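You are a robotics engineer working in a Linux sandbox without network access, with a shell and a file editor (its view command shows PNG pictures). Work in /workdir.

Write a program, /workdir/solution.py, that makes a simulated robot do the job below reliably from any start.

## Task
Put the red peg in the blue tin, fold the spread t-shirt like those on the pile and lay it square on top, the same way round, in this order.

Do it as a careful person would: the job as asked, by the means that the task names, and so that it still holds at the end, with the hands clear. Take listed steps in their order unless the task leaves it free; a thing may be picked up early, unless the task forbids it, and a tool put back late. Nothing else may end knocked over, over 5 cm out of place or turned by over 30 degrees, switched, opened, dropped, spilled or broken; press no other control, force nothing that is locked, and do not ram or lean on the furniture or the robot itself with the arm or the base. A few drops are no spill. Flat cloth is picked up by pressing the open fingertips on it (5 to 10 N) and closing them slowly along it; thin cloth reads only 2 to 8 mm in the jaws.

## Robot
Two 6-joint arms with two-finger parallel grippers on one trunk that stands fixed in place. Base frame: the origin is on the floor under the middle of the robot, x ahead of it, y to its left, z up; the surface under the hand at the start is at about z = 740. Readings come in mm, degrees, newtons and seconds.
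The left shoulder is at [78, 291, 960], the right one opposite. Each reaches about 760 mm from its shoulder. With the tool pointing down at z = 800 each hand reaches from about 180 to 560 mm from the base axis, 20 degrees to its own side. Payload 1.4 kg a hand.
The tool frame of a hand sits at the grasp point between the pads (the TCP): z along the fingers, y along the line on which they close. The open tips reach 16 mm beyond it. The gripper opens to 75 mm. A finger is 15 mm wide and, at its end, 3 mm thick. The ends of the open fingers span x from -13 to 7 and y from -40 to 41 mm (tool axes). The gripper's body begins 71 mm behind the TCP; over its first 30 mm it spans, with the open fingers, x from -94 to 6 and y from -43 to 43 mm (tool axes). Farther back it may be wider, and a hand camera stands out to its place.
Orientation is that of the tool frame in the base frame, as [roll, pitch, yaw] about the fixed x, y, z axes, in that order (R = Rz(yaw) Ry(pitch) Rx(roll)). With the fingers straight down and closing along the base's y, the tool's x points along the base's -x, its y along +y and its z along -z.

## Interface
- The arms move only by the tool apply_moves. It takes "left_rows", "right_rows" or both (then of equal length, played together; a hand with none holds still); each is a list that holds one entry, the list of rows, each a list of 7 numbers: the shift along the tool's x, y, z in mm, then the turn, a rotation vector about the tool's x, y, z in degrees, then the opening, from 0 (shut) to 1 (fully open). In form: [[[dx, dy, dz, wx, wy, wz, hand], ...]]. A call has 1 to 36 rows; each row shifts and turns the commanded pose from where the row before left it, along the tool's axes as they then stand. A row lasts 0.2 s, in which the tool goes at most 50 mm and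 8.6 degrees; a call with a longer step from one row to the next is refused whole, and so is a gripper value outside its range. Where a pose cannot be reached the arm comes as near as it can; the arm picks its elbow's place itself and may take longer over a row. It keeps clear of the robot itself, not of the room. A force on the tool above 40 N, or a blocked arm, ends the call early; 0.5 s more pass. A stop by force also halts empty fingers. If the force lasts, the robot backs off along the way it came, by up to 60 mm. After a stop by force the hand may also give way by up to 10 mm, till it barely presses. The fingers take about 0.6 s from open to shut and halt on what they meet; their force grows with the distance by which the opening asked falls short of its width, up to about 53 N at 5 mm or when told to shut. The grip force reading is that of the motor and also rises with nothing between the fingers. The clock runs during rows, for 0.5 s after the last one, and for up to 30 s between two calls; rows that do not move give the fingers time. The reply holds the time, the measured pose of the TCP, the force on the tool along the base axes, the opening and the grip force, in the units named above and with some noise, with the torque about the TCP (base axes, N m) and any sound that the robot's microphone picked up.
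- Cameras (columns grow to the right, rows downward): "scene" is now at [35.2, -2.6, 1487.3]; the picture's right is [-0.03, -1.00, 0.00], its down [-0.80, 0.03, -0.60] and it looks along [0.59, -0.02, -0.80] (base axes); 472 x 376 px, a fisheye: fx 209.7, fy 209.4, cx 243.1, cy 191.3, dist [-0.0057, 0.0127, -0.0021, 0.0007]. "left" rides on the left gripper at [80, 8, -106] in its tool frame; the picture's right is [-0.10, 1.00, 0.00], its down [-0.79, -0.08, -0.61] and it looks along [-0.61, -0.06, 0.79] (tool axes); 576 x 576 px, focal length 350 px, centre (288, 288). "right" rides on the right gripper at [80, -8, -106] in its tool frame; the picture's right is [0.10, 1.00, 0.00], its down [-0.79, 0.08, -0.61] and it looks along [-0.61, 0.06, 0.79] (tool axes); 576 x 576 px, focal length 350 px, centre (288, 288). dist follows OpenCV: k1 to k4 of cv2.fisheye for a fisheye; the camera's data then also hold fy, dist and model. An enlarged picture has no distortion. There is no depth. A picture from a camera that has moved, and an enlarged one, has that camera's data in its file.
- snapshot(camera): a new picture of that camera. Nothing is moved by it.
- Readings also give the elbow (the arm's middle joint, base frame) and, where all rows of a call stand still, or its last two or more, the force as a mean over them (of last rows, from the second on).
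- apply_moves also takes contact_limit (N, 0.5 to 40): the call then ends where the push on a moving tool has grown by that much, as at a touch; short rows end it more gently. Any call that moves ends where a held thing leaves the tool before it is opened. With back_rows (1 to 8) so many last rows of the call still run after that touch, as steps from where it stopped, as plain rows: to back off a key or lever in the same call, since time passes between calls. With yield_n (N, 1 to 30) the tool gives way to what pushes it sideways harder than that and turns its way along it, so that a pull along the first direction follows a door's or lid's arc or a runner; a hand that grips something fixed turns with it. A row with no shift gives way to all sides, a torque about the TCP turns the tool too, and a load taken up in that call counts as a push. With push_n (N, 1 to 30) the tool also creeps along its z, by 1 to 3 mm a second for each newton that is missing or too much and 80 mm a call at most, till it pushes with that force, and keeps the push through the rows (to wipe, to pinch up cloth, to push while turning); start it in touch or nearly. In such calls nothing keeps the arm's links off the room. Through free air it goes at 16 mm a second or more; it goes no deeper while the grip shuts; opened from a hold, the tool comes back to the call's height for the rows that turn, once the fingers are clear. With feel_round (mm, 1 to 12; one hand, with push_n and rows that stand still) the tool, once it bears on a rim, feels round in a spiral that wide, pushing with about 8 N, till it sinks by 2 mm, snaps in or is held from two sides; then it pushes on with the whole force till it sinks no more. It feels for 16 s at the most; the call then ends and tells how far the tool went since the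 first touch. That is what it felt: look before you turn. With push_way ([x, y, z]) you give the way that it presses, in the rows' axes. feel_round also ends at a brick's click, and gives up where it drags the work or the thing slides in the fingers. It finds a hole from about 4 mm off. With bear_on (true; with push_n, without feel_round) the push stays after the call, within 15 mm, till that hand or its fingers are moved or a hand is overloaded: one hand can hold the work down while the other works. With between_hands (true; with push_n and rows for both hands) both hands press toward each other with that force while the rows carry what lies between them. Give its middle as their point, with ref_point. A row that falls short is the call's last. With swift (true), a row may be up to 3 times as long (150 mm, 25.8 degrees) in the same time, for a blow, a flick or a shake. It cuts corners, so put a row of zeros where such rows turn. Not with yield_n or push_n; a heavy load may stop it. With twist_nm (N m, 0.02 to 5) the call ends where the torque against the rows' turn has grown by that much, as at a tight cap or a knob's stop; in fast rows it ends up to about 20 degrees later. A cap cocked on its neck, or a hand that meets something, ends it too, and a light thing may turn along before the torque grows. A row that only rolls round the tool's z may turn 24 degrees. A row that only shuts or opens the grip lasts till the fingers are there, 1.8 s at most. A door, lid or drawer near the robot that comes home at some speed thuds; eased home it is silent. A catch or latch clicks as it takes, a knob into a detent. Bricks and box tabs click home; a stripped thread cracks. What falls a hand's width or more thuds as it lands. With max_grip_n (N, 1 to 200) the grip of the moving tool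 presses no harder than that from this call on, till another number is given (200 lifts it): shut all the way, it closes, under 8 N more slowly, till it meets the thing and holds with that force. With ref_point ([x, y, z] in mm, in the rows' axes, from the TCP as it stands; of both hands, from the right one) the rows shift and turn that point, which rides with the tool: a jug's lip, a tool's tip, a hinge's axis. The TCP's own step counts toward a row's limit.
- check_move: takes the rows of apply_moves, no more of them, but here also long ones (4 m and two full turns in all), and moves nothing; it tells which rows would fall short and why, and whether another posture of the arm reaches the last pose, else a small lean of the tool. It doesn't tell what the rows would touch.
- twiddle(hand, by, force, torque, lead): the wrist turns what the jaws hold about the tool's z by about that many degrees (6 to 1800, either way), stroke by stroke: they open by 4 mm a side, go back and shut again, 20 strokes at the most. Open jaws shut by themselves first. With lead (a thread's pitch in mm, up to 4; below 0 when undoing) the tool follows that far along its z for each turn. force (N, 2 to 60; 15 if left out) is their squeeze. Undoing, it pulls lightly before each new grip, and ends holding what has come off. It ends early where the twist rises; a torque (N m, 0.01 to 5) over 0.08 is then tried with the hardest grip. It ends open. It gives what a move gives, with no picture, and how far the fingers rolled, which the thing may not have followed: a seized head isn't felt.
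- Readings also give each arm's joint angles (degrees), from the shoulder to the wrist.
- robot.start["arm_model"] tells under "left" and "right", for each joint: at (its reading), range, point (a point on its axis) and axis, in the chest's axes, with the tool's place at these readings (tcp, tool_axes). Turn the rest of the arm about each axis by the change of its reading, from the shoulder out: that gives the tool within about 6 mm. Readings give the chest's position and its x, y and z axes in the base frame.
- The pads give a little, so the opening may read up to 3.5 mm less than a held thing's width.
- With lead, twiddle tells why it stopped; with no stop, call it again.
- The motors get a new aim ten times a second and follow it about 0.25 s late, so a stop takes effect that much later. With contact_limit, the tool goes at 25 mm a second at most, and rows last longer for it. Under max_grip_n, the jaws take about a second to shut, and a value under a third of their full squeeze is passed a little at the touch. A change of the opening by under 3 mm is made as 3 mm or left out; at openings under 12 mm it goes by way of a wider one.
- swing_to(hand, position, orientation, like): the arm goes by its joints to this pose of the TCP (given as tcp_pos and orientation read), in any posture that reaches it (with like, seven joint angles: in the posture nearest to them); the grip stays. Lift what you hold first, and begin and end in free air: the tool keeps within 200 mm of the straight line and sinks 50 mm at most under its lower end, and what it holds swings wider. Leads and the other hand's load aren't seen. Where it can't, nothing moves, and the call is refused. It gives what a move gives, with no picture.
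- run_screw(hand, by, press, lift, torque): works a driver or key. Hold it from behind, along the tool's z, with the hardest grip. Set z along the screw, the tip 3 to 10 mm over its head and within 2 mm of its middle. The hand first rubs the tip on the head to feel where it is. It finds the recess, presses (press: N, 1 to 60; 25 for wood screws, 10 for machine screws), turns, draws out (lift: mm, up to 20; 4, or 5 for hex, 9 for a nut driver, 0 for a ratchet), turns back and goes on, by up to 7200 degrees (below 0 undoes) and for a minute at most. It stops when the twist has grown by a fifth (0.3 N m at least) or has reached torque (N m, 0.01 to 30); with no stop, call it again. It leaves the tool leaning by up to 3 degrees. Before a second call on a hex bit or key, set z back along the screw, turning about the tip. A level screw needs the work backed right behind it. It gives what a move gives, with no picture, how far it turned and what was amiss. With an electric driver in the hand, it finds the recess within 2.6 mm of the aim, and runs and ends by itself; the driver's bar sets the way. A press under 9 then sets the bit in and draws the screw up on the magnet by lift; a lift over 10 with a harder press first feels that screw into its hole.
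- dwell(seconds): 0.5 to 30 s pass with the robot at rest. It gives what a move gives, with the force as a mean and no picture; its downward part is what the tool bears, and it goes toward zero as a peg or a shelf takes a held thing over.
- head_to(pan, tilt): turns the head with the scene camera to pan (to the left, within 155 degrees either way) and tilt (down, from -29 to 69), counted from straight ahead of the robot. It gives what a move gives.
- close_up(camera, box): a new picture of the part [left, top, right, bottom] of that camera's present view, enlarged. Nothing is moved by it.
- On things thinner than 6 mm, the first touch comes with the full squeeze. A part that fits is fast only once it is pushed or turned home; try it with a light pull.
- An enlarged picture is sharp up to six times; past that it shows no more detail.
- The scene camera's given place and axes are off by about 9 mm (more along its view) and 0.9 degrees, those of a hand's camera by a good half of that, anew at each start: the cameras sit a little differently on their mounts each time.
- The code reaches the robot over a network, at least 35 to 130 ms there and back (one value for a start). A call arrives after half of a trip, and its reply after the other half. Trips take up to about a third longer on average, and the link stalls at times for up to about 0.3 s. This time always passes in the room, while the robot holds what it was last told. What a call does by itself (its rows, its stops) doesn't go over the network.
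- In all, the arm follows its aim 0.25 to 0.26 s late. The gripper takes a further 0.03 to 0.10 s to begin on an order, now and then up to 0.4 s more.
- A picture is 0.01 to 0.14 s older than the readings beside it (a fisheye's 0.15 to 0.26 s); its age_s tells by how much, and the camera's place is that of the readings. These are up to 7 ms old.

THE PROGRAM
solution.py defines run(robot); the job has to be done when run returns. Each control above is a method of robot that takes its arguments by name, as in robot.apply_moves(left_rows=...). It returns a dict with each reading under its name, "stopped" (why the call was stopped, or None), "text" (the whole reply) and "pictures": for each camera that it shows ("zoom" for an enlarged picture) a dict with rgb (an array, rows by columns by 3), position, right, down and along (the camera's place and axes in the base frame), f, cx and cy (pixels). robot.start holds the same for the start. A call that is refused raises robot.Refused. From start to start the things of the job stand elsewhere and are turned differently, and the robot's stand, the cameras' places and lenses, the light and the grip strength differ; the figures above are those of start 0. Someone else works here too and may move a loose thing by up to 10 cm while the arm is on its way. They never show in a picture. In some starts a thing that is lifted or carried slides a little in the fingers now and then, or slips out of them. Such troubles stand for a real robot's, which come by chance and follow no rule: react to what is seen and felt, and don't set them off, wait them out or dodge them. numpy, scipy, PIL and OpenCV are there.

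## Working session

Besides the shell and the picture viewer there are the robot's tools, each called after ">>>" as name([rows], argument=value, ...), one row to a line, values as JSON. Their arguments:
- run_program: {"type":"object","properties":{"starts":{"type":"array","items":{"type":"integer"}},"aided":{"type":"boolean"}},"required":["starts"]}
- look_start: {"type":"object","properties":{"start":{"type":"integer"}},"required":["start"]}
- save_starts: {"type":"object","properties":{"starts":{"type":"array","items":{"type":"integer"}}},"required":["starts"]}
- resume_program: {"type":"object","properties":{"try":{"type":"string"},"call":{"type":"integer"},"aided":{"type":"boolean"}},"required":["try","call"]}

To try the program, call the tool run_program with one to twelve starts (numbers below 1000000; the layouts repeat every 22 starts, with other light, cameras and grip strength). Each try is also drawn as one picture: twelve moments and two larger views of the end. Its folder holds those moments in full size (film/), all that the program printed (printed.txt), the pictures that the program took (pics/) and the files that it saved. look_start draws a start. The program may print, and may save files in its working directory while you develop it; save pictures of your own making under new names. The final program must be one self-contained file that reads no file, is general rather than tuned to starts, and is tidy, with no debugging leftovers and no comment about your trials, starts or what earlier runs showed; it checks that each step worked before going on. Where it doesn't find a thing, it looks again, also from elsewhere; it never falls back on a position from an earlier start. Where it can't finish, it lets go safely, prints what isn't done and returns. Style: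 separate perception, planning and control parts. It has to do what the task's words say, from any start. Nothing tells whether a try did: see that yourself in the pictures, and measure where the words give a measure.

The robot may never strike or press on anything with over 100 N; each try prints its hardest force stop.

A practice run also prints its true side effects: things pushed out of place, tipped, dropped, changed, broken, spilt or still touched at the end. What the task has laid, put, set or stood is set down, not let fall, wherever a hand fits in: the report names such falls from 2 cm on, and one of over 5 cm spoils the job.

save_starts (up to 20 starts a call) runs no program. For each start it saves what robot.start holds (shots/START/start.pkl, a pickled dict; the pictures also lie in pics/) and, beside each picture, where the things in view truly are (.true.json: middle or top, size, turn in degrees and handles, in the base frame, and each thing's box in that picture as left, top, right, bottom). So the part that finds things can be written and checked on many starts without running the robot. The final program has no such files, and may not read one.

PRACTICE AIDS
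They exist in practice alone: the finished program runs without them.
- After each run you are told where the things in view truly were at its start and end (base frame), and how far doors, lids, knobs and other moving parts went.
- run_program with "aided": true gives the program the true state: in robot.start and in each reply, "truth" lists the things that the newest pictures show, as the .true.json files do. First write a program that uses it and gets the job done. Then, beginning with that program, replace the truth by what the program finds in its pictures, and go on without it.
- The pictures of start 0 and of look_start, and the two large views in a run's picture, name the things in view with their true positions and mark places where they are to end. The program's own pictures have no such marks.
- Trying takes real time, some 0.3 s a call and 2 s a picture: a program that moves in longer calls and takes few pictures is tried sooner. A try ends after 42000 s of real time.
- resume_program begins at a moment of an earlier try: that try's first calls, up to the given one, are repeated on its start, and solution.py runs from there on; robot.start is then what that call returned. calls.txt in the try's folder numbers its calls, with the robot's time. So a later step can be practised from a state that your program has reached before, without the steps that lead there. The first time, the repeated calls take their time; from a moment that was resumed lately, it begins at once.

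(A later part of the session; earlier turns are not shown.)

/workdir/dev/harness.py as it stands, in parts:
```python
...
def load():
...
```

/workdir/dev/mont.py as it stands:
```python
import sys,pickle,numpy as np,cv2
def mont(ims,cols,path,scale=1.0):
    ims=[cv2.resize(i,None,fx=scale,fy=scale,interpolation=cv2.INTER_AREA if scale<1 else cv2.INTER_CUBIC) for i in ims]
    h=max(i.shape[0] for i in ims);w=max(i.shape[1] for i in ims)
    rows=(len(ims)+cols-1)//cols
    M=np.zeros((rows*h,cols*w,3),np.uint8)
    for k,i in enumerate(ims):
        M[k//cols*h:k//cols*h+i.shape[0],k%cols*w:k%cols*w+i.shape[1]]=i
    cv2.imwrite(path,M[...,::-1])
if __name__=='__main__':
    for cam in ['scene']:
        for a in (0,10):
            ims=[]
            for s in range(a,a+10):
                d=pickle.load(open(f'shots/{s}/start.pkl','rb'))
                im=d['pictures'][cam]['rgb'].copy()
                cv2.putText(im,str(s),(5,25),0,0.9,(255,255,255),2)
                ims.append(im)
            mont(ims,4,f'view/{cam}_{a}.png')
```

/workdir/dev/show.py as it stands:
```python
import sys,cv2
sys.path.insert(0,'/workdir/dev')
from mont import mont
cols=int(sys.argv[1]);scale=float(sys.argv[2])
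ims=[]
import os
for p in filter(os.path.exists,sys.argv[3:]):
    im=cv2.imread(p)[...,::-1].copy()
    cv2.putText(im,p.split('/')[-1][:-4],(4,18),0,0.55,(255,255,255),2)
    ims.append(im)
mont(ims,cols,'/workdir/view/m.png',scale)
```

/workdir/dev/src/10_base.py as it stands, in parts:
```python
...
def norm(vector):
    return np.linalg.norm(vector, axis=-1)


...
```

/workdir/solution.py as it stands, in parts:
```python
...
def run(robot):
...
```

```bash
cd /workdir; grep -h "TRUE\|packet print\|doubled\|pinched" runs/017*/log.txt runs/018*/log.txt runs/019*/log.txt | cut -c1-330; ls runs/018_start238; tail -5 runs/018_start238/printed.txt
```

```text
t=176.7 w=986 pinched {l:([ 1.7 -1.5  0.2] 2.90) r:([ 1.2  0.8 -1.5] 3.1)}
t=243.5 w=1519 doubled ([473.1 119.1] -89.5) 229.0 (68.0 0.00 67.0)
t=261.6 w=1649 pinched {l:([-0.5 -3.1 -2.4] 3.2) r:([ 0.6  4.8 -1.1] 4.7)}
t=288.9 w=2261 packet print off [ 2.3 12.9] 1.50 37.6
t=172.4 w=677 pinched {l:([ 1.1 -1.7 -1.6] 3.1) r:([-0.1  0.4 -0.8] 3.4)}
t=265.1 w=1422 doubled ([464.5  90.8] -90.0) 215.3 (57.0 0.00 54.0)
t=282.6 w=1594 pinched {l:([-0.1 -2.6 -1.3] 4.1) r:([-1.9  1.3 -0.5] 3.8)}
t=310.8 w=2311 packet print off [12.8  4.4] 7.0 30.8
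t=188.9 w=896 pinched {l:([-2.8 -5.5  2.4] 2.90) r:([ 0.7  0.1 -1.1] 2.90)}
t=248.2 w=1445 doubled ([473.1  40. ] -88.5) 219.9 (65.0 0.00 58.0)
t=267.4 w=1598 pinched {l:([ 2.7 -1.8  0.6] 2.10) r:([-0.   2.1 -0.9] 4.1)}
t=298.3 w=2255 packet print off [2.8 8.2] 1.00 38.5
t=167.9 w=600 pinched {l:([-0.9 -2.4 -0.9] 3.1) r:([ 0.7  2.  -0.6] 3.5)}
t=261.4 w=1329 doubled ([474.8  91.3] -89.5) 218.2 (58.0 0.00 56.0)
t=276.6 w=1476 pinched {l:([-2.7 -2.9 -3.3] 3.2) r:([-1.9  2.9 -0.7] 4.0)}
t=305.3 w=1874 packet print off [1.2 5.6] 3.0 34.2
t=172.9 w=795 pinched {l:([ 1.9 -1.7 -0.4] 3.0) r:([ 1.   1.  -1.4] 2.70)}
t=237.6 w=1388 doubled ([467.8 110.7] -87.0) 219.2 (68.0 0.00 58.0)
t=257.0 w=1568 pinched {l:([-2.9 -2.1 -0.5] 2.10) r:([-3.7  4.3  4. ] 3.9)}
t=169.0 w=730 pinched {l:([ 1.1 -1.9 -0.4] 3.2) r:([ 0.4  1.5 -2.6] 3.0)}
t=225.3 w=1233 doubled ([438.4 134. ] -89.5) 239.9 (72.0 0.00 76.0)
t=254.0 w=1718 pinched {l:([ 0.3 -3.7 -2.6] 3.5) r:([-0.8  4.  -0.9] 3.0)}
t=282.8 w=2298 packet print off [-8.   8.1] -4.5 26.5
t=177.4 w=966 pinched {l:([-2.2  1.2 -2.7] 0.00) r:([ 0.5 -0.8  0.9] 3.1)}
    view, motif = self.find_motif(self.doubled.moved(self.pile.length - chest), z)
t=175.6 w=960 pinched {l:([-0.  -1.6 -1.2] 2.50) r:([ 0.   2.3 -1.9] 2.80)}
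t=229.8 w=1452 doubled ([452.3 125.7] -89.0) 233.5 (72.0 0.00 70.0)
t=254.4 w=1815 pinched {l:([-0.6 -0.5  1.9] 4.8) r:([ 0.5  2.1 -0.6] 2.80)}
t=283.4 w=2354 packet print off [ 1.1 -3.2] 0.00 35.5
t=166.9 w=732 pinched {l:([-0.1 -3.2  0.1] 3.0) r:([ 0.5  2.7 -3.5] 3.0)}
t=259.5 w=1373 doubled ([484.2 137. ] -89.5) 235.1 (70.0 0.00 72.0)
t=277.0 w=1592 pinched {l:([-0.3 -1.6 -2.2] 3.7) r:([0.5 5.6 3.8] 2.80)}
t=308.6 w=2131 packet print off [ 9.4 -4.4] 3.0 25.2
t=172.3 w=750 pinched {l:([ 2.8 -2.9  1.3] 3.1) r:([-0.3  2.2 -3.6] 2.60)}
t=217.6 w=1247 doubled ([467.2 131.4] -89.5) 236.4 (77.0 0.00 73.0)
t=235.5 w=1463 pinched {l:([-0.8 -3.  -0.9] 3.4) r:([-0.   4.5  3. ] 3.9)}
t=265.8 w=2098 packet print off [6.5 0.8] 5.0 30.0
t=265.8 w=2100 TRUE packet (centre (-12 -2)) (neck (110 19)) (corners ((-117 88) (-111 -79) (105 -103) (92 101))) (own_corners ((69 26) (59 -12) (38 21) (14 -47))) 826.0 0.31 771.0
t=176.0 w=1286 pinched {l:([-0.1 -3.7  2.8] 2.40) r:([-0.9  2.7 -0.5] 2.30)}
t=253.5 w=1804 doubled ([476.7  46. ] -84.0) 220.9 (75.0 0.00 60.0)
t=268.4 w=1988 pinched {l:([ 0.3 -4.4 -2.2] 2.50) r:([1.1 4.9 2.2] 2.50)}
t=300.2 w=2484 packet print off [-8.1 -5.1] -2.00 23.7
t=300.2 w=2487 TRUE packet (centre (-60 -16)) (neck (91 -13)) (corners ((-123 75) (-159 -112) (101 -69) (84 86))) (own_corners ((-155 -33) (-135 -35) (1 47) (21 -31))) 835.0 0.34 771.0
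t=181.5 w=932 pinched {l:([  3.6 -10.1   6.9] 2.30) r:([-1.6  0.9 -3.1] 2.70)}
t=269.9 w=1512 doubled ([474.6  79.5] -89.0) 231.6 (75.0 0.00 69.0)
t=286.5 w=1657 pinched {l:([-1.9 -0.1 -1.9] 2.30) r:([0.3 4.1 1.2] 3.4)}
t=317.2 w=2179 packet print off [ 6.3 -3.3] 0.00 25.0
t=317.2 w=2182 TRUE packet (centre (-35 -2)) (neck (119 -10)) (corners ((-142 82) (-176 -103) (117 -68) (85 100))) (own_corners ((-167 -98) (-117 35) (20 -5) (32 -11))) 827.0 0.37 771.0
t=171.7 w=769 pinched {l:([ 2.5 -2.  -1.2] 3.0) r:([ 2.3  3.5 -2.5] 2.60)}
t=250.2 w=1359 doubled ([463.3 127.8] -89.0) 230.0 (70.0 0.00 67.0)
t=272.1 w=1720 pinched {l:([-2.1 -1.6 -3.4] 2.00) r:([-0.5  2.1 -4.8] 7.6)}
t=304.1 w=2303 packet print off [11.4 -1.2] 6.0 35.1
t=304.1 w=2306 TRUE packet (centre (-3 3)) (neck (121 12)) (corners ((100 94) (-114 85) (-94 -70) (105 -84))) (own_corners ((82 37) (71 17) (33 25) (16 -33))) 831.0 0.29 771.0
t=254.5 w=447 pinched {l:([-0.9  0.1 -2.2] 3.0) r:([ 0.5  2.4 -0.4] 8.0)}
above.png
calls.log
calls.txt
ck_fetchpile_250.2.pkl
ck_foldhalf_192.1.pkl
ck_foldsides_318.9.pkl
ck_getready_129.4.pkl
ck_pegtotin_150.4.pkl
ck_returnpile_400.2.pkl
film
film.png
final.png
log.txt
packet.png
pics
piece.png
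pile.png
printed.txt
solution.py
track.txt
```

```bash
cd /workdir; python3 dev/show.py 5 1.0 runs/017_start4/above.png runs/017_start11/above.png runs/018_start229/above.png runs/018_start238/above.png runs/019_start238/above.png; nproc; free -g
```

```text
2
               total        used        free      shared  buff/cache   available
Mem:               3           0           3           0           0           3
Swap:              0           0           0
```

View /workdir/view/m.png

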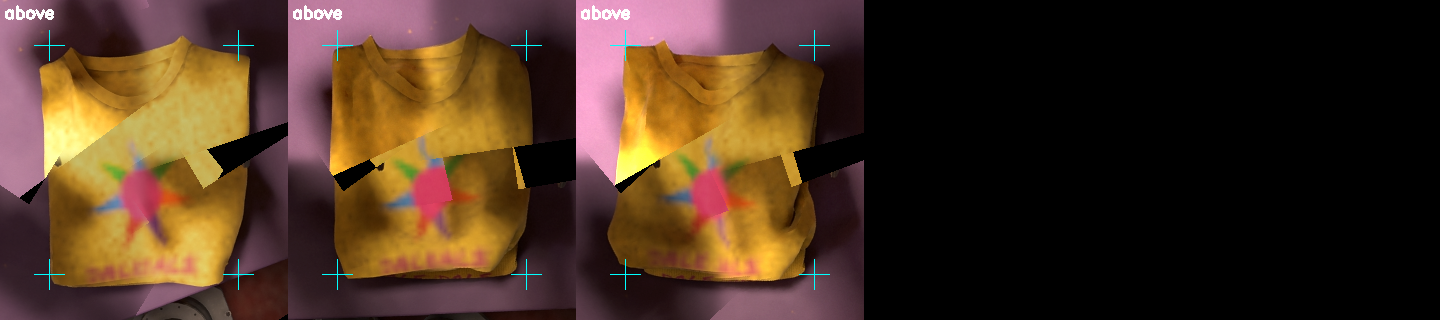

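```bash
cd /workdir; python3 - <<'E'
import glob,re,numpy as np
for f in sorted(glob.glob('runs/01[2-9]*/log.txt')):
    t=open(f).read()
    pg=[l for l in t.splitlines() if ' peg (' in l and '->' in l]
    gp=[l for l in t.splitlines() if ' gap ' in l]
    if not pg: continue
    def xy(l):
        a=re.findall(r'\[\s*([-\d.]+)\s+([-\d.]+)\s*\]',l);return [np.array(x,float) for x in a]
    d=[int(np.linalg.norm(x[0]-x[1])) if len(x)>1 else None for x in map(xy,pg)]
    tin0=re.search(r'tin \(\[\s*([-\d.]+)\s+([-\d.]+)',t).groups()
    g=[(l.split('gap ')[1].split(' tin')[0],int(np.linalg.norm(xy(l)[0]-np.array(tin0,float))), 'None' not in l) for l in gp]
    mo=[re.search(r'motif \[(.*?)\]',l).group(1).split() for l in t.splitlines() if ' motif ' in l][:1]
    print(f.split('/')[1],d,g,mo,re.search(r'calibrated (\S+)',t).group(1))
E
```

```text
012_start154 [1, 1] [('14.6 14.6', 6, True), ('14.6 14.6', 6, True)] [] 0.70
012_start156 [1, 1] [('14.7 14.5', 3, True), ('14.7 14.5', 3, True)] [] 0.72
012_start157 [2, 2] [('14.8 14.8', 5, True), ('14.8 14.8', 5, True)] [] 0.80
012_start160 [1, 0] [('14.8 14.8', 7, True), ('14.8 14.8', 9, True)] [] 0.92
012_start163 [4, 1] [('15.1 15.0', 8, True), ('15.1 15.0', 9, True)] [] 0.91
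014_start176 [3, 0] [('14.5 14.5', 4, True), ('14.5 14.5', 6, True)] [] 0.70
014_start177 [2, 2] [('14.6 14.6', 6, True), ('14.6 14.6', 4, True)] [] 0.84
014_start178 [9, 5] [('14.6 14.6', 3, True), ('14.6 14.6', 4, True)] [] 0.74
014_start180 [2, 3] [('15.0 14.7', 5, True), ('15.0 14.7', 5, True)] [] 0.67
014_start185 [6, 1] [('15.3 15.1', 9, True), ('15.3 15.1', 9, True)] [] 0.95
014_start187 [3, 1] [('15.2 15.2', 3, True), ('15.2 15.2', 5, True)] [] 0.62
014_start191 [1, 3] [('15.1 15.1', 5, True), ('15.1 15.1', 4, True)] [] 0.58
014_start193 [3, 2] [('14.0 14.0', 2, True), ('14.0 14.0', 2, True)] [] 0.76
017_start0 [3, 0] [('14.9 14.9', 5, True), ('14.9 14.9', 7, True)] [['0.', '0.']] 0.68
017_start1 [0, 3] [('14.8 14.8', 6, True), ('14.8 14.8', 6, True)] [['0.', '0.']] 0.69
017_start11 [6, 2] [('14.9 14.9', 2, True), ('14.9 14.9', 4, True)] [['0.', '0.']] 0.78
017_start4 [3, 4] [('15.0 15.0', 0, True), ('15.0 15.0', 3, True)] [['0.', '0.']] 0.62
017_start9 [2, 3] [('15.3 15.3', 11, True), ('15.3 15.3', 12, True)] [['0.', '0.']] 1.07
018_start220 [4, 1] [('15.1 14.3', 7, True), ('15.1 14.3', 9, True)] [['0.', '0.']] 0.79Traceback (most recent call last):
  File "<stdin>", line 12, in <module>
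AttributeError: 'NoneType' object has no attribute 'group'
```

```bash
cd /workdir; cat runs/018_start221/log.txt | cut -c1-260 | tail -32 | head -22; cat runs/018_start221/calls.log | cut -c1-200 | grep -v "snapshot\|dwell" | tail -14
```

```text
t=222.6 w=1416 motif [14.  -2.9] -2.50 0.95
t=222.6 w=1418 stroke 1 (-33.5 79.7 -0.22) did (-21.7 72.7 -0.26) at 19.7 97.5 ((444.0 -372.0 771.0 -31.0) (449.0 -377.0 750.0 -33.0))
t=222.6 w=1418 pile off (-68.6 42.1 -0.07) 85.0
t=231.1 w=1443 pushed [ 2.9  2.  -1.7] (5.0 1.00 -1.80)
t=236.6 w=1459 motif [15.  9.] 1.00 0.95
t=236.6 w=1461 stroke -1 (-29.7 -70.6 -0.03) did (-15.0 -60.9 -0.01) at 43.5 95.5 ((401.0 -416.0 771.0 -32.0) (405.0 -422.0 750.0 -33.0))
t=236.6 w=1461 pile off (-56.1 103.0 -0.06) 123.1
t=243.2 w=1482 pushed [ 0.4 -3.4 -2.5] (2.20 -4.0 -1.40)
t=247.3 w=1494 motif [ 7. -1.] 1.00 0.95
t=247.3 w=1495 stroke 1 (-28.1 67.0 -0.04) did (-20.5 66.8 -0.02) at 35.8 92.8 ((419.0 -349.0 771.0 -33.0) (423.0 -354.0 750.0 -34.0))
t=247.3 w=1495 pile off (-34.7 36.2 -0.04) 53.3
t=255.1 w=1515 pushed [11.6  7.2  4.4] (6.5 3.7 1.30)
t=260.6 w=1531 motif [ 9. 12.] -2.50 0.95
t=260.6 w=1532 stroke -1 (-14.0 -33.3 -0.02) did (-4.4 -23.5 -0.06) at 43.6 85.8 ((402.0 -365.0 771.0 -36.0) (407.0 -369.0 750.0 -38.0))
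t=260.6 w=1532 pile off (-31.8 58.7 0.02) 68.8
t=266.7 w=1566 pushed [-2.3 -3.7 -2.2] (2.90 -3.2 -2.20)
t=271.6 w=1589 motif [ 7. -6.] 0.50 0.95
t=271.6 w=1590 stroke 1 (-24.7 58.7 0.02) did (-17.4 53.3 0.03) at 42.7 92.5 ((419.0 -312.0 771.0 -35.0) (425.0 -314.0 750.0 -36.0))
t=271.6 w=1590 pile off (-14.1 5.7 -0.01) 15.6
t=272.9 w=1593 checkpoint fetchpile
t=272.9 w=1595 motif [-17.2 -62.3] 26.0 0.24
t=272.9 w=1595 Traceback (most recent call last):
apply_moves t=255.1 dt=2.2 real=8 rows=[8] right joints allow a turn about the tool's z of: [80.0, -160.0]
apply_moves t=256.1 dt=1.0 real=4 rows=[2] right joints allow a turn about the tool's z of: [70.0, -160.0]
apply_moves t=257.4 dt=1.3 real=3 rows=[4] right joints allow a turn about the tool's z of: [70.0, -160.0]
apply_moves t=260.6 dt=3.2 real=7 rows=[13] right joints allow a turn about the tool's z of: [160.0, -90.0]
close_up t=260.6 dt=0.0 real=2 rows=[] 3.25 times; it has an f, cx and cy of its own
apply_moves t=262.8 dt=2.2 real=4 rows=[7] right joints allow a turn about the tool's z of: [130.0, -110.0]
apply_moves t=264.1 dt=1.3 real=3 rows=[4] right joints allow a turn about the tool's z of: [130.0, -110.0]
apply_moves t=266.7 dt=2.6 real=26 rows=[10] right joints allow a turn about the tool's z of: [110.0, -130.0]
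apply_moves t=267.7 dt=1.0 real=11 rows=[2] right joints allow a turn about the tool's z of: [120.0, -120.0]
apply_moves t=268.9 dt=1.2 real=3 rows=[3] right joints allow a turn about the tool's z of: [120.0, -120.0]
apply_moves t=271.6 dt=2.7 real=6 rows=[11] right joints allow a turn about the tool's z of: [160.0, -80.0]
close_up t=271.6 dt=0.0 real=1 rows=[] 3.34 times; it has an f, cx and cy of its own
close_up t=271.6 dt=0.0 real=1 rows=[] 5.16 times; it has an f, cx and cy of its own
close_up t=272.9 dt=0.0 real=1 rows=[] 3.89 times; it has an f, cx and cy of its own
```

```bash
cd /workdir; cat runs/*/calls.log | sed 's/^[a-z_]* t=[0-9.]* dt=[0-9.]* real=[0-9]* rows=\[[0-9, ]*\]//' | tr '|' '\n' | sed 's/[-0-9.]\+/N/g' | sed 's/^ *//;s/ *$//' | sort | uniq -c | sort -rn | cut -c1-260 | head -30; for f in runs/018*/log.txt runs/017*/log.txt; do grep -h " gap " $f | tail -1 | cut -c1-150; done | head -14
```

```text
   1920 right joints allow a turn about the tool's z of: [N, N]
   1345 left joints allow a turn about the tool's z of: [N, N]
   1257 taken
   1115 
    530 N times; it has an f, cx and cy of its own
      4 left hand out of reach, approached as far as the arm can: row N (row N: the arm would meet the other arm; short by N mm and N degrees)
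      2 stops so far: N, the hardest at N N
      2 stopped in row N (right hand): the force on the tool passed its limit at N N (the readings are from after the stop); the commanded pose is now the measured one
      2 right hand out of reach, approached as far as the arm can: row N (row N: the arm would meet the other arm; short by N mm and N degrees)
      1 the left forearm leant on something, up to N N
      1 right joints allow a turn about the tool's z of: [N
t=136.5 w=372 gap 15.1 14.3 tin ([433.5 213.4] 52.8 36.4) peg (([417.6 215.8] -14.9) 41.0 12.8 15.7) [427.2 214.8 800. ]
t=142.4 w=384 gap 14.9 14.9 tin ([541.8 169.8] 50.7 38.6) peg (([518.7 174.1] -19.2) 47.1 12.4 15.7) [532.8 171.1 798.2]
t=140.1 w=382 gap 15.4 15.4 tin ([473.6 275.1] 52.1 37.8) peg (([450.  278.5] -3.6) 47.4 13.3 15.7) [465.6 279.3 800.8]
t=137.2 w=375 gap 15.2 15.2 tin ([536.6 229.4] 50.8 38.6) peg (([518.2 229.7] -7.9) 47.1 13.0 15.7) [528.3 230.2 799. ]
t=141.6 w=395 gap 14.8 14.8 tin ([350.3 257.1] 51.1 30.6) peg (([332.2 258. ] -8.8) 48.7 12.9 15.6) [344.5 257.6 803.7]
t=138.4 w=393 gap 15.2 15.2 tin ([506.5 125.6] 49.2 38.2) peg (([508.6 130.1] -20.5) 72.9 14.5 15.7) [506.7 131.5 798.4]
t=146.0 w=403 gap 14.8 14.8 tin ([510.5 139.5] 50.2 36.4) peg (([493.  143.9] -20.6) 43.2 12.5 15.5) [505.8 141.  800.2]
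t=144.4 w=387 gap 14.8 14.8 tin ([384.4 245.5] 50.4 30.9) peg (([366.8 247.6] -12.1) 39.3 12.7 15.7) [379.  247.5 801.7]
t=140.8 w=388 gap 14.9 14.9 tin ([430.3 211.5] 51.1 33.3) peg (([416.9 215.9] -12.3) 44.6 14.4 15.8) [430.8 214.9 798.6]
t=139.9 w=392 gap 14.8 14.8 tin ([543.6 167.7] 50.4 39.3) peg (([524.8 176.1] -18.0) 50.4 12.8 15.6) [535.6 174.9 801.5]
t=155.1 w=446 gap 14.9 14.9 tin ([505.3 125.4] 49.5 40.0) peg (([508.2 130.1] -23.1) 71.0 14.9 15.7) [503.8 130.4 801.3]
t=138.0 w=375 gap 15.0 15.0 tin ([511.6 181.5] 50.8 40.3) peg (([493.4 190.9] -17.7) 47.1 12.6 15.7) [504.7 189.  799.4]
t=143.5 w=472 gap 15.3 15.3 tin ([348.7 259. ] 52.0 27.7) peg (([328.9 261.7] -10.4) 48.9 12.8 15.6) [343.5 260.2 803.5]
```

```bash
cd /workdir; grep -h "pressed\|pinched\|hover" runs/018*/log.txt runs/017*/log.txt | cut -d' ' -f3- | cut -c1-120 | awk 'NR<=48'; cat dev/dry.py dev/t2.py
```

```text
hover {l:[ 2.8 -1.   2.6] r:[-0.7 -0.2 -0.1]}
pressed {l:([-2.6  1.1  9.2] 10.0) r:([ 1.3  1.7 12.2] 7.5)}
pinched {l:([ 1.1 -1.9 -0.4] 3.2) r:([ 0.4  1.5 -2.6] 3.0)}
hover {l:[ 1.4 -1.  -0.7] r:[-0.1 -0.  -0.7]}
pressed {l:([-1.4 -1.7 10.3] 8.0) r:([ 0.6  2.3 12.6] 9.1)}
pinched {l:([ 0.3 -3.7 -2.6] 3.5) r:([-0.8  4.  -0.9] 3.0)}
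hover {l:[ 0.4 -0.   6.1] r:[-6.7  0.1 -2.6]}
pressed {l:([-1.3 -0.  11.5] 7.6) r:([-3.6 -0.   8.9] 9.1)}
pinched {l:([-2.2  1.2 -2.7] 0.00) r:([ 0.5 -0.8  0.9] 3.1)}
hover {l:[ 1.1 -0.9  3.8] r:[-1.2  0.5 -2.7]}
pressed {l:([-0.5 -0.3 11.3] 9.1) r:([-0.2  2.   9.8] 9.8)}
pinched {l:([-0.  -1.6 -1.2] 2.50) r:([ 0.   2.3 -1.9] 2.80)}
hover {l:[-2.   1.2  0.8] r:[-3.6 -2.2 -3.7]}
pressed {l:([ 2.6 -1.7 14. ] 5.4) r:([-1.6  1.8 13.8] 6.3)}
pinched {l:([-0.6 -0.5  1.9] 4.8) r:([ 0.5  2.1 -0.6] 2.80)}
hover {l:[-0.7 -1.6  2.6] r:[ 1.   0.7 -2.6]}
pressed {l:([ 2.3 -4.8 11.8] 5.2) r:([ 1.5  0.6 10.8] 9.0)}
pinched {l:([-0.1 -3.2  0.1] 3.0) r:([ 0.5  2.7 -3.5] 3.0)}
hover {l:[ 0.5 -1.2  2.9] r:[1.8 2.7 5.6]}
pressed {l:([ 1.1 -0.6 11.9] 6.2) r:([10.1  6.9 18.6] 4.3)}
pinched {l:([-0.3 -1.6 -2.2] 3.7) r:([0.5 5.6 3.8] 2.80)}
hover {l:[ 0.2  0.  -1.3] r:[ 0.1  1.4 -0.2]}
pressed {l:([ 1.  -2.3 10.5] 7.8) r:([-0.2  1.8 10.3] 7.7)}
pinched {l:([ 2.8 -2.9  1.3] 3.1) r:([-0.3  2.2 -3.6] 2.60)}
hover {l:[ 0.5  1.1 -2.2] r:[-1.5  1.2  0.3]}
pressed {l:([ 4.  -3.9 13.4] 8.7) r:([-0.9  5.5 13.3] 7.4)}
pinched {l:([-0.8 -3.  -0.9] 3.4) r:([-0.   4.5  3. ] 3.9)}
hover {l:[-0.7  0.2  0.2] r:[ 0.2 -0.2 -2.4]}
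pressed {l:([ 4.5 -5.1 12.6] 6.3) r:([-0.1  2.1  8.3] 8.4)}
pinched {l:([-0.1 -3.7  2.8] 2.40) r:([-0.9  2.7 -0.5] 2.30)}
hover {l:[ 0.3 -1.2 -0.9] r:[-1.   1.4 -5.8]}
pressed {l:([ 4.7 -5.4 13.5] 5.6) r:([ 5.4  3.4 14. ] 4.1)}
pinched {l:([ 0.3 -4.4 -2.2] 2.50) r:([1.1 4.9 2.2] 2.50)}
hover {l:[ 4.6 -1.6  4.8] r:[-1.   1.1  1.5]}
pressed {l:([ 6.7 -4.5 12.9] 4.8) r:([ 0.2 -0.  11.9] 8.0)}
pinched {l:([  3.6 -10.1   6.9] 2.30) r:([-1.6  0.9 -3.1] 2.70)}
hover {l:[-0.5 -0.4 -1.1] r:[ 1.   1.  -5.5]}
pressed {l:([ 4.7 -2.4 13.4] 6.3) r:([10.6  6.4 18.7] 6.4)}
pinched {l:([-1.9 -0.1 -1.9] 2.30) r:([0.3 4.1 1.2] 3.4)}
hover {l:[ 0.6 -0.5  0.2] r:[ 0.   0.9 -4.1]}
pressed {l:([ 1.1 -1.5 10.7] 8.1) r:([0.3 2.1 8.7] 6.1)}
pinched {l:([ 2.5 -2.  -1.2] 3.0) r:([ 2.3  3.5 -2.5] 2.60)}
hover {l:[ 0.6  0.  -3.8] r:[-1.4  1.1  1.5]}
pressed {l:([ 3.9 -2.2 12.7] 7.8) r:([ 0.2  4.3 12.2] 6.7)}
pinched {l:([-2.1 -1.6 -3.4] 2.00) r:([-0.5  2.1 -4.8] 7.6)}
hover {l:[-2.2  0.7  4.3] r:[-3.   0.1 -0.7]}
pressed {l:([-2.2  0.1 10.1] 6.9) r:([-2.3  0.9 10.8] 10.2)}
pinched {l:([ 1.7 -1.5  0.2] 2.90) r:([ 1.2  0.8 -1.5] 3.1)}
"""planner dry run over the layouts, with true places"""
import sys;sys.path.insert(0,'/workdir/dev')
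from harness import *
import json
os.chdir('/tmp');m=load();globals().update({k:v for k,v in m.__dict__.items() if not k.startswith('__')});m.note=lambda *a:None
D=pickle.load(open('/workdir/runs/006_start3/cal.pkl','rb'));sc=View(D['scene'][2]);P=sc.on_level(smoothed(cloth_borders(sc,find_table(View(D['scene'][0])))[0]),CLOTH_Z);S0=Shirt(shirt_frame(P).local(P)*1.008,(284,1))
KNOWN={2:(449,-505,-19),0:(395,-510,-5),3:(331,-513,0),7:(400,-520,-20),12:(410,-560,15),16:(450,-575,17),17:(490,-610,17),18:(460,-440,-25)}
def layout(s):
    T={}
    for c in ('scene','left','right'):
        for t in json.load(open(f'/workdir/shots/{s}/pics/000_{c}.true.json'))['things']: T[t['name']]=t
    st=pickle.load(open(f'/workdir/shots/{s}/start.pkl','rb'));arms={h:Arm(st,h) for h in HANDS}
    oc=np.array(T['yellow t-shirt']['own_corners']);F=Frame((oc[0]+oc[1])[:2]/2,6.);c=T['yellow t-shirt']['centre']
    p=T.get('folded yellow t-shirt') or dict(centre=KNOWN[s],yaw=KNOWN[s][2]-90)
    pile=Slab(Frame(np.array(p['centre'][:2]),p['yaw']+90).moved(-110),220,183,779,64);tin=Tin(np.array(T['blue tin']['centre'][:2]),50,45)
    table=np.array([[c[0]-263,c[1]-616],[c[0]+487,c[1]-616],[c[0]+487,c[1]+570],[c[0]-263,c[1]+570.]])
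    peg=Block(Frame(np.array(T['red peg']['centre'][:2]),T['red peg']['yaw']),72,18,16)
    return arms,S0,F,pile,tin,peg,Room(Outline(table),table[0,0],tin,Outline(slab_corners(pile)))
def leans(arm,path,step=5):
    z=path.axes[...,2];y=path.axes[...,1];return 'm%.0f tilt %s roll %s'%(arm.solve(path)[1].min(),np.int32(np.degrees(np.arccos(-z[...,2]))[::step].round()),np.int32(np.degrees(np.arcsin(y[...,2]))[::step].round()))
def gap(arms,P): return arms_gap(*[arm_balls(arms[h],arms[h].solve(P[h])[0]) for h in HANDS]).min()
def draw(room,things,text):
    im=np.full((330,560,3),255,np.uint8);f=lambda p:np.int32(np.c_[(400-p[:,1])*.5,(830-p[:,0])*.5])
    for o in (room.table.points,room.pile.points,tin_rims(room.tin)): cv2.polylines(im,[f(o)],True,(0,0,0))
    for p,c in things: cv2.polylines(im,[f(p)],True,c,2)
    cv2.putText(im,text,(5,20),0,.6,(0,0,0),2);return im
if __name__=='__main__':
  V=sys.argv[1]=='v';ims=[]
  for s in map(int,sys.argv[1+V:]):
    arms,S,F,pile,tin,peg,room=layout(s);t=time.time();info=[];m.note=lambda *a:info.append(a)
    hf=HalfFold(arms,S,225);sf=SideFold(arms,S,225,189);sh=Shove(arms['right'],pile,room.near_edge);D,W=plan_places(hf,sf,S,F,pile,room);t1=time.time()-t
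    P,_=hf.paths(F,D,{h:F.point(*a) for h,a in hf.pinches.items()});R=[]
    for a,b,way,tol in ((pile.frame.moved(110),W.moved(110),1,20),(W.moved(110),pile.frame.moved(110),-1,9)):
        while sh.error(a,b)>tol and len(R)<12:
            k=sh.first_stroke(a,b,way,tol);path,a=sh.path(a,*k);a=a.moved(*np.random.randn(3)*[.04,.03,.03]*abs(k[2]));R.append('%d%s'%(k[2],'!'*int(arms['right'].solve(path)[1].min()<0 or platform_gap(path).min()<8)))
    Q,_=sf.paths(D,W,pile.top,{h:D.point(*a) for h,a in sf.pinches.items()})
    mm=lambda P:[int(arms[h].solve(P[h])[1].min()) for h in HANDS];i=info[0]
    print(s,'piece',i[1].origin.round(),i[1].heading,'pile',i[2].origin.round(),i[2].heading,'cost %.1f'%i[3],'margins',mm(P),' '.join(R),mm(Q),'gaps %.0f %.0f'%(gap(arms,P),gap(arms,Q)),'time %.1f %.1f'%(t1,time.time()-t))
    if V:
        for h in HANDS: print('    half',h,leans(arms[h],P[h],3));print('    side',h,leans(arms[h],Q[h],3))
    ims.append(draw(room,[(D.point(*S.doubled(225).points.T),(200,160,0)),(slab_corners(pile._replace(frame=W)),(255,0,0)),(D.point(*np.array(list(sf.pinches.values())).T),(0,0,255))],str(s)))
  from mont import mont
  mont(ims,4,'/workdir/view/m.png',0.55)
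import sys;sys.path.insert(0,'/workdir/dev')
from harness import *
m=load();d='/workdir/runs/014_start176/';j=dry_job(m,d+'ck_pegtotin*',d+'pics/006_zoom')
v=j.eyes.corrected(m.View(pic(d+'pics/006_zoom')));j.trace_shirt(v,m.smoothed(m.cloth_borders(v,j.table)[0]))
v=j.eyes.corrected(m.View(pic(d+'pics/100_zoom')));j.pile=m.measure_slab(v,j.motif.locate(v,j.pile.frame.moved(60),778,40)[0],778);print(j.pile)
m.Job.find_motif=lambda s,g,z,*a:(v,g);m.lower_edge=lambda *a:62;m.Job.look_down_on=lambda s,sc,mo,z:(v,mo.point(0,0,z))
m.note=lambda *a:None;m.DRY=1
j.park();j.fold_half();j.fetch_pile();j.fold_sides();j.return_pile();print(j.rig.robot.n,j.rig.robot.rows)
```

```bash
cd /workdir; python3 - <<'E'
import glob,re,json,numpy as np
for f in sorted(glob.glob('runs/01[2-8]*/log.txt')):
    t=open(f).read();s=int(re.search(r'start(\d+)',f).group(1))%22
    pg=[l for l in t.splitlines() if ' peg (' in l and '->' in l]
    if not pg or 'calibrated' not in t: continue
    T={}
    for c in ('scene','left','right'):
        for x in json.load(open(f'shots/{s}/pics/000_{c}.true.json'))['things']: T[x['name']]=x
    def xy(l): return [np.array(x,float) for x in re.findall(r'\[\s*([-\d.]+)\s+([-\d.]+)\s*\]',l)]
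    tin=xy([l for l in t.splitlines() if ' gap ' in l][-1])[0]
    print(f.split('/')[1][9:],(xy(pg[-1])[-1]-T['red peg']['centre'][:2]).round().astype(int),(tin-T['blue tin']['centre'][:2]).round().astype(int),end=' | ')
E
```

```text
154 [  5 -18] [  8 -19] | 156 [ 8 -7] [  9 -12] | 157 [-2  2] [-1  7] | 160 [ 0 -8] [ 7 -8] | 163 [  9 -21] [ 10 -11] | 176 [  6 -16] [ 11 -19] | 177 [-13  -2] [-14  -6] | 178 [ 9 -5] [ 10 -10] | 180 [-1  4] [-1  3] | 185 [  8 -15] [ 8 -8] | 187 [-4  0] [-7 -3] | 191 [ 4 -3] [ 6 -1] | 193 [  3 -11] [  7 -13] | 0 [  6 -19] [ 10 -20] | 1 [-11  -2] [-11  -6] | 11 [-4  4] [-8 -1] | 4 [1 7] [-2  4] | 9 [  9 -18] [ 9 -9] | 220 [  7 -16] [ 14 -19] | 221 [-12  -3] [-13  -4] | 223 [ 2 -1] [3 4] | 228 [-3  5] [-5  3] | 229 [  8 -19] [ 10 -11] | 231 [-2  3] [-6  0] | 237 [  6 -10] [ 10 -12] | 238 [-5 -7] [ -2 -10] | 
```

```bash
cd /workdir; grep -l "leant" runs/*/calls.log; ls runs/018_start238/pics | grep png | tr '\n' ' ' | cut -c1-900; python3 - <<'E'
import glob,subprocess
fs=[]
for d in ['018_start220','018_start229','018_start231','018_start237','017_start9']:
    L=sorted(glob.glob(f'/workdir/runs/{d}/pics/*_left.png'));fs+=L[-2:]
subprocess.run(['python3','dev/show.py','5','0.45']+fs[0::2]+fs[1::2])
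E
```

```text
runs/012_start154/calls.log
000_left.png 000_right.png 000_scene.png 002_scene.png 005_zoom.png 006_zoom.png 007_left.png 011_left.png 014_left.png 018_left.png 021_left.png 025_left.png 029_left.png 032_left.png 036_left.png 039_left.png 043_left.png 047_left.png 050_left.png 053_right.png 057_right.png 061_right.png 064_right.png 068_right.png 072_right.png 075_right.png 079_right.png 083_right.png 086_right.png 090_right.png 093_right.png 097_right.png 099_zoom.png 103_right.png 107_zoom.png 109_left.png 111_left.png 120_left.png 122_left.png 127_left.png 129_zoom.png 144_zoom.png 146_scene.png 147_zoom.png 155_zoom.png 156_scene.png 164_zoom.png 165_scene.png 173_zoom.png 174_scene.png 182_zoom.png 183_scene.png 184_zoom.png 186_zoom.png 205_zoom.png 208_right.png 210_zoom.png 211_scene.png 213_right.png 215_right.png 217_right.png 219_right.png 222_zoom.png 230_zoom.png 231_scene.png 238_zoom.png 239_scene.png
```

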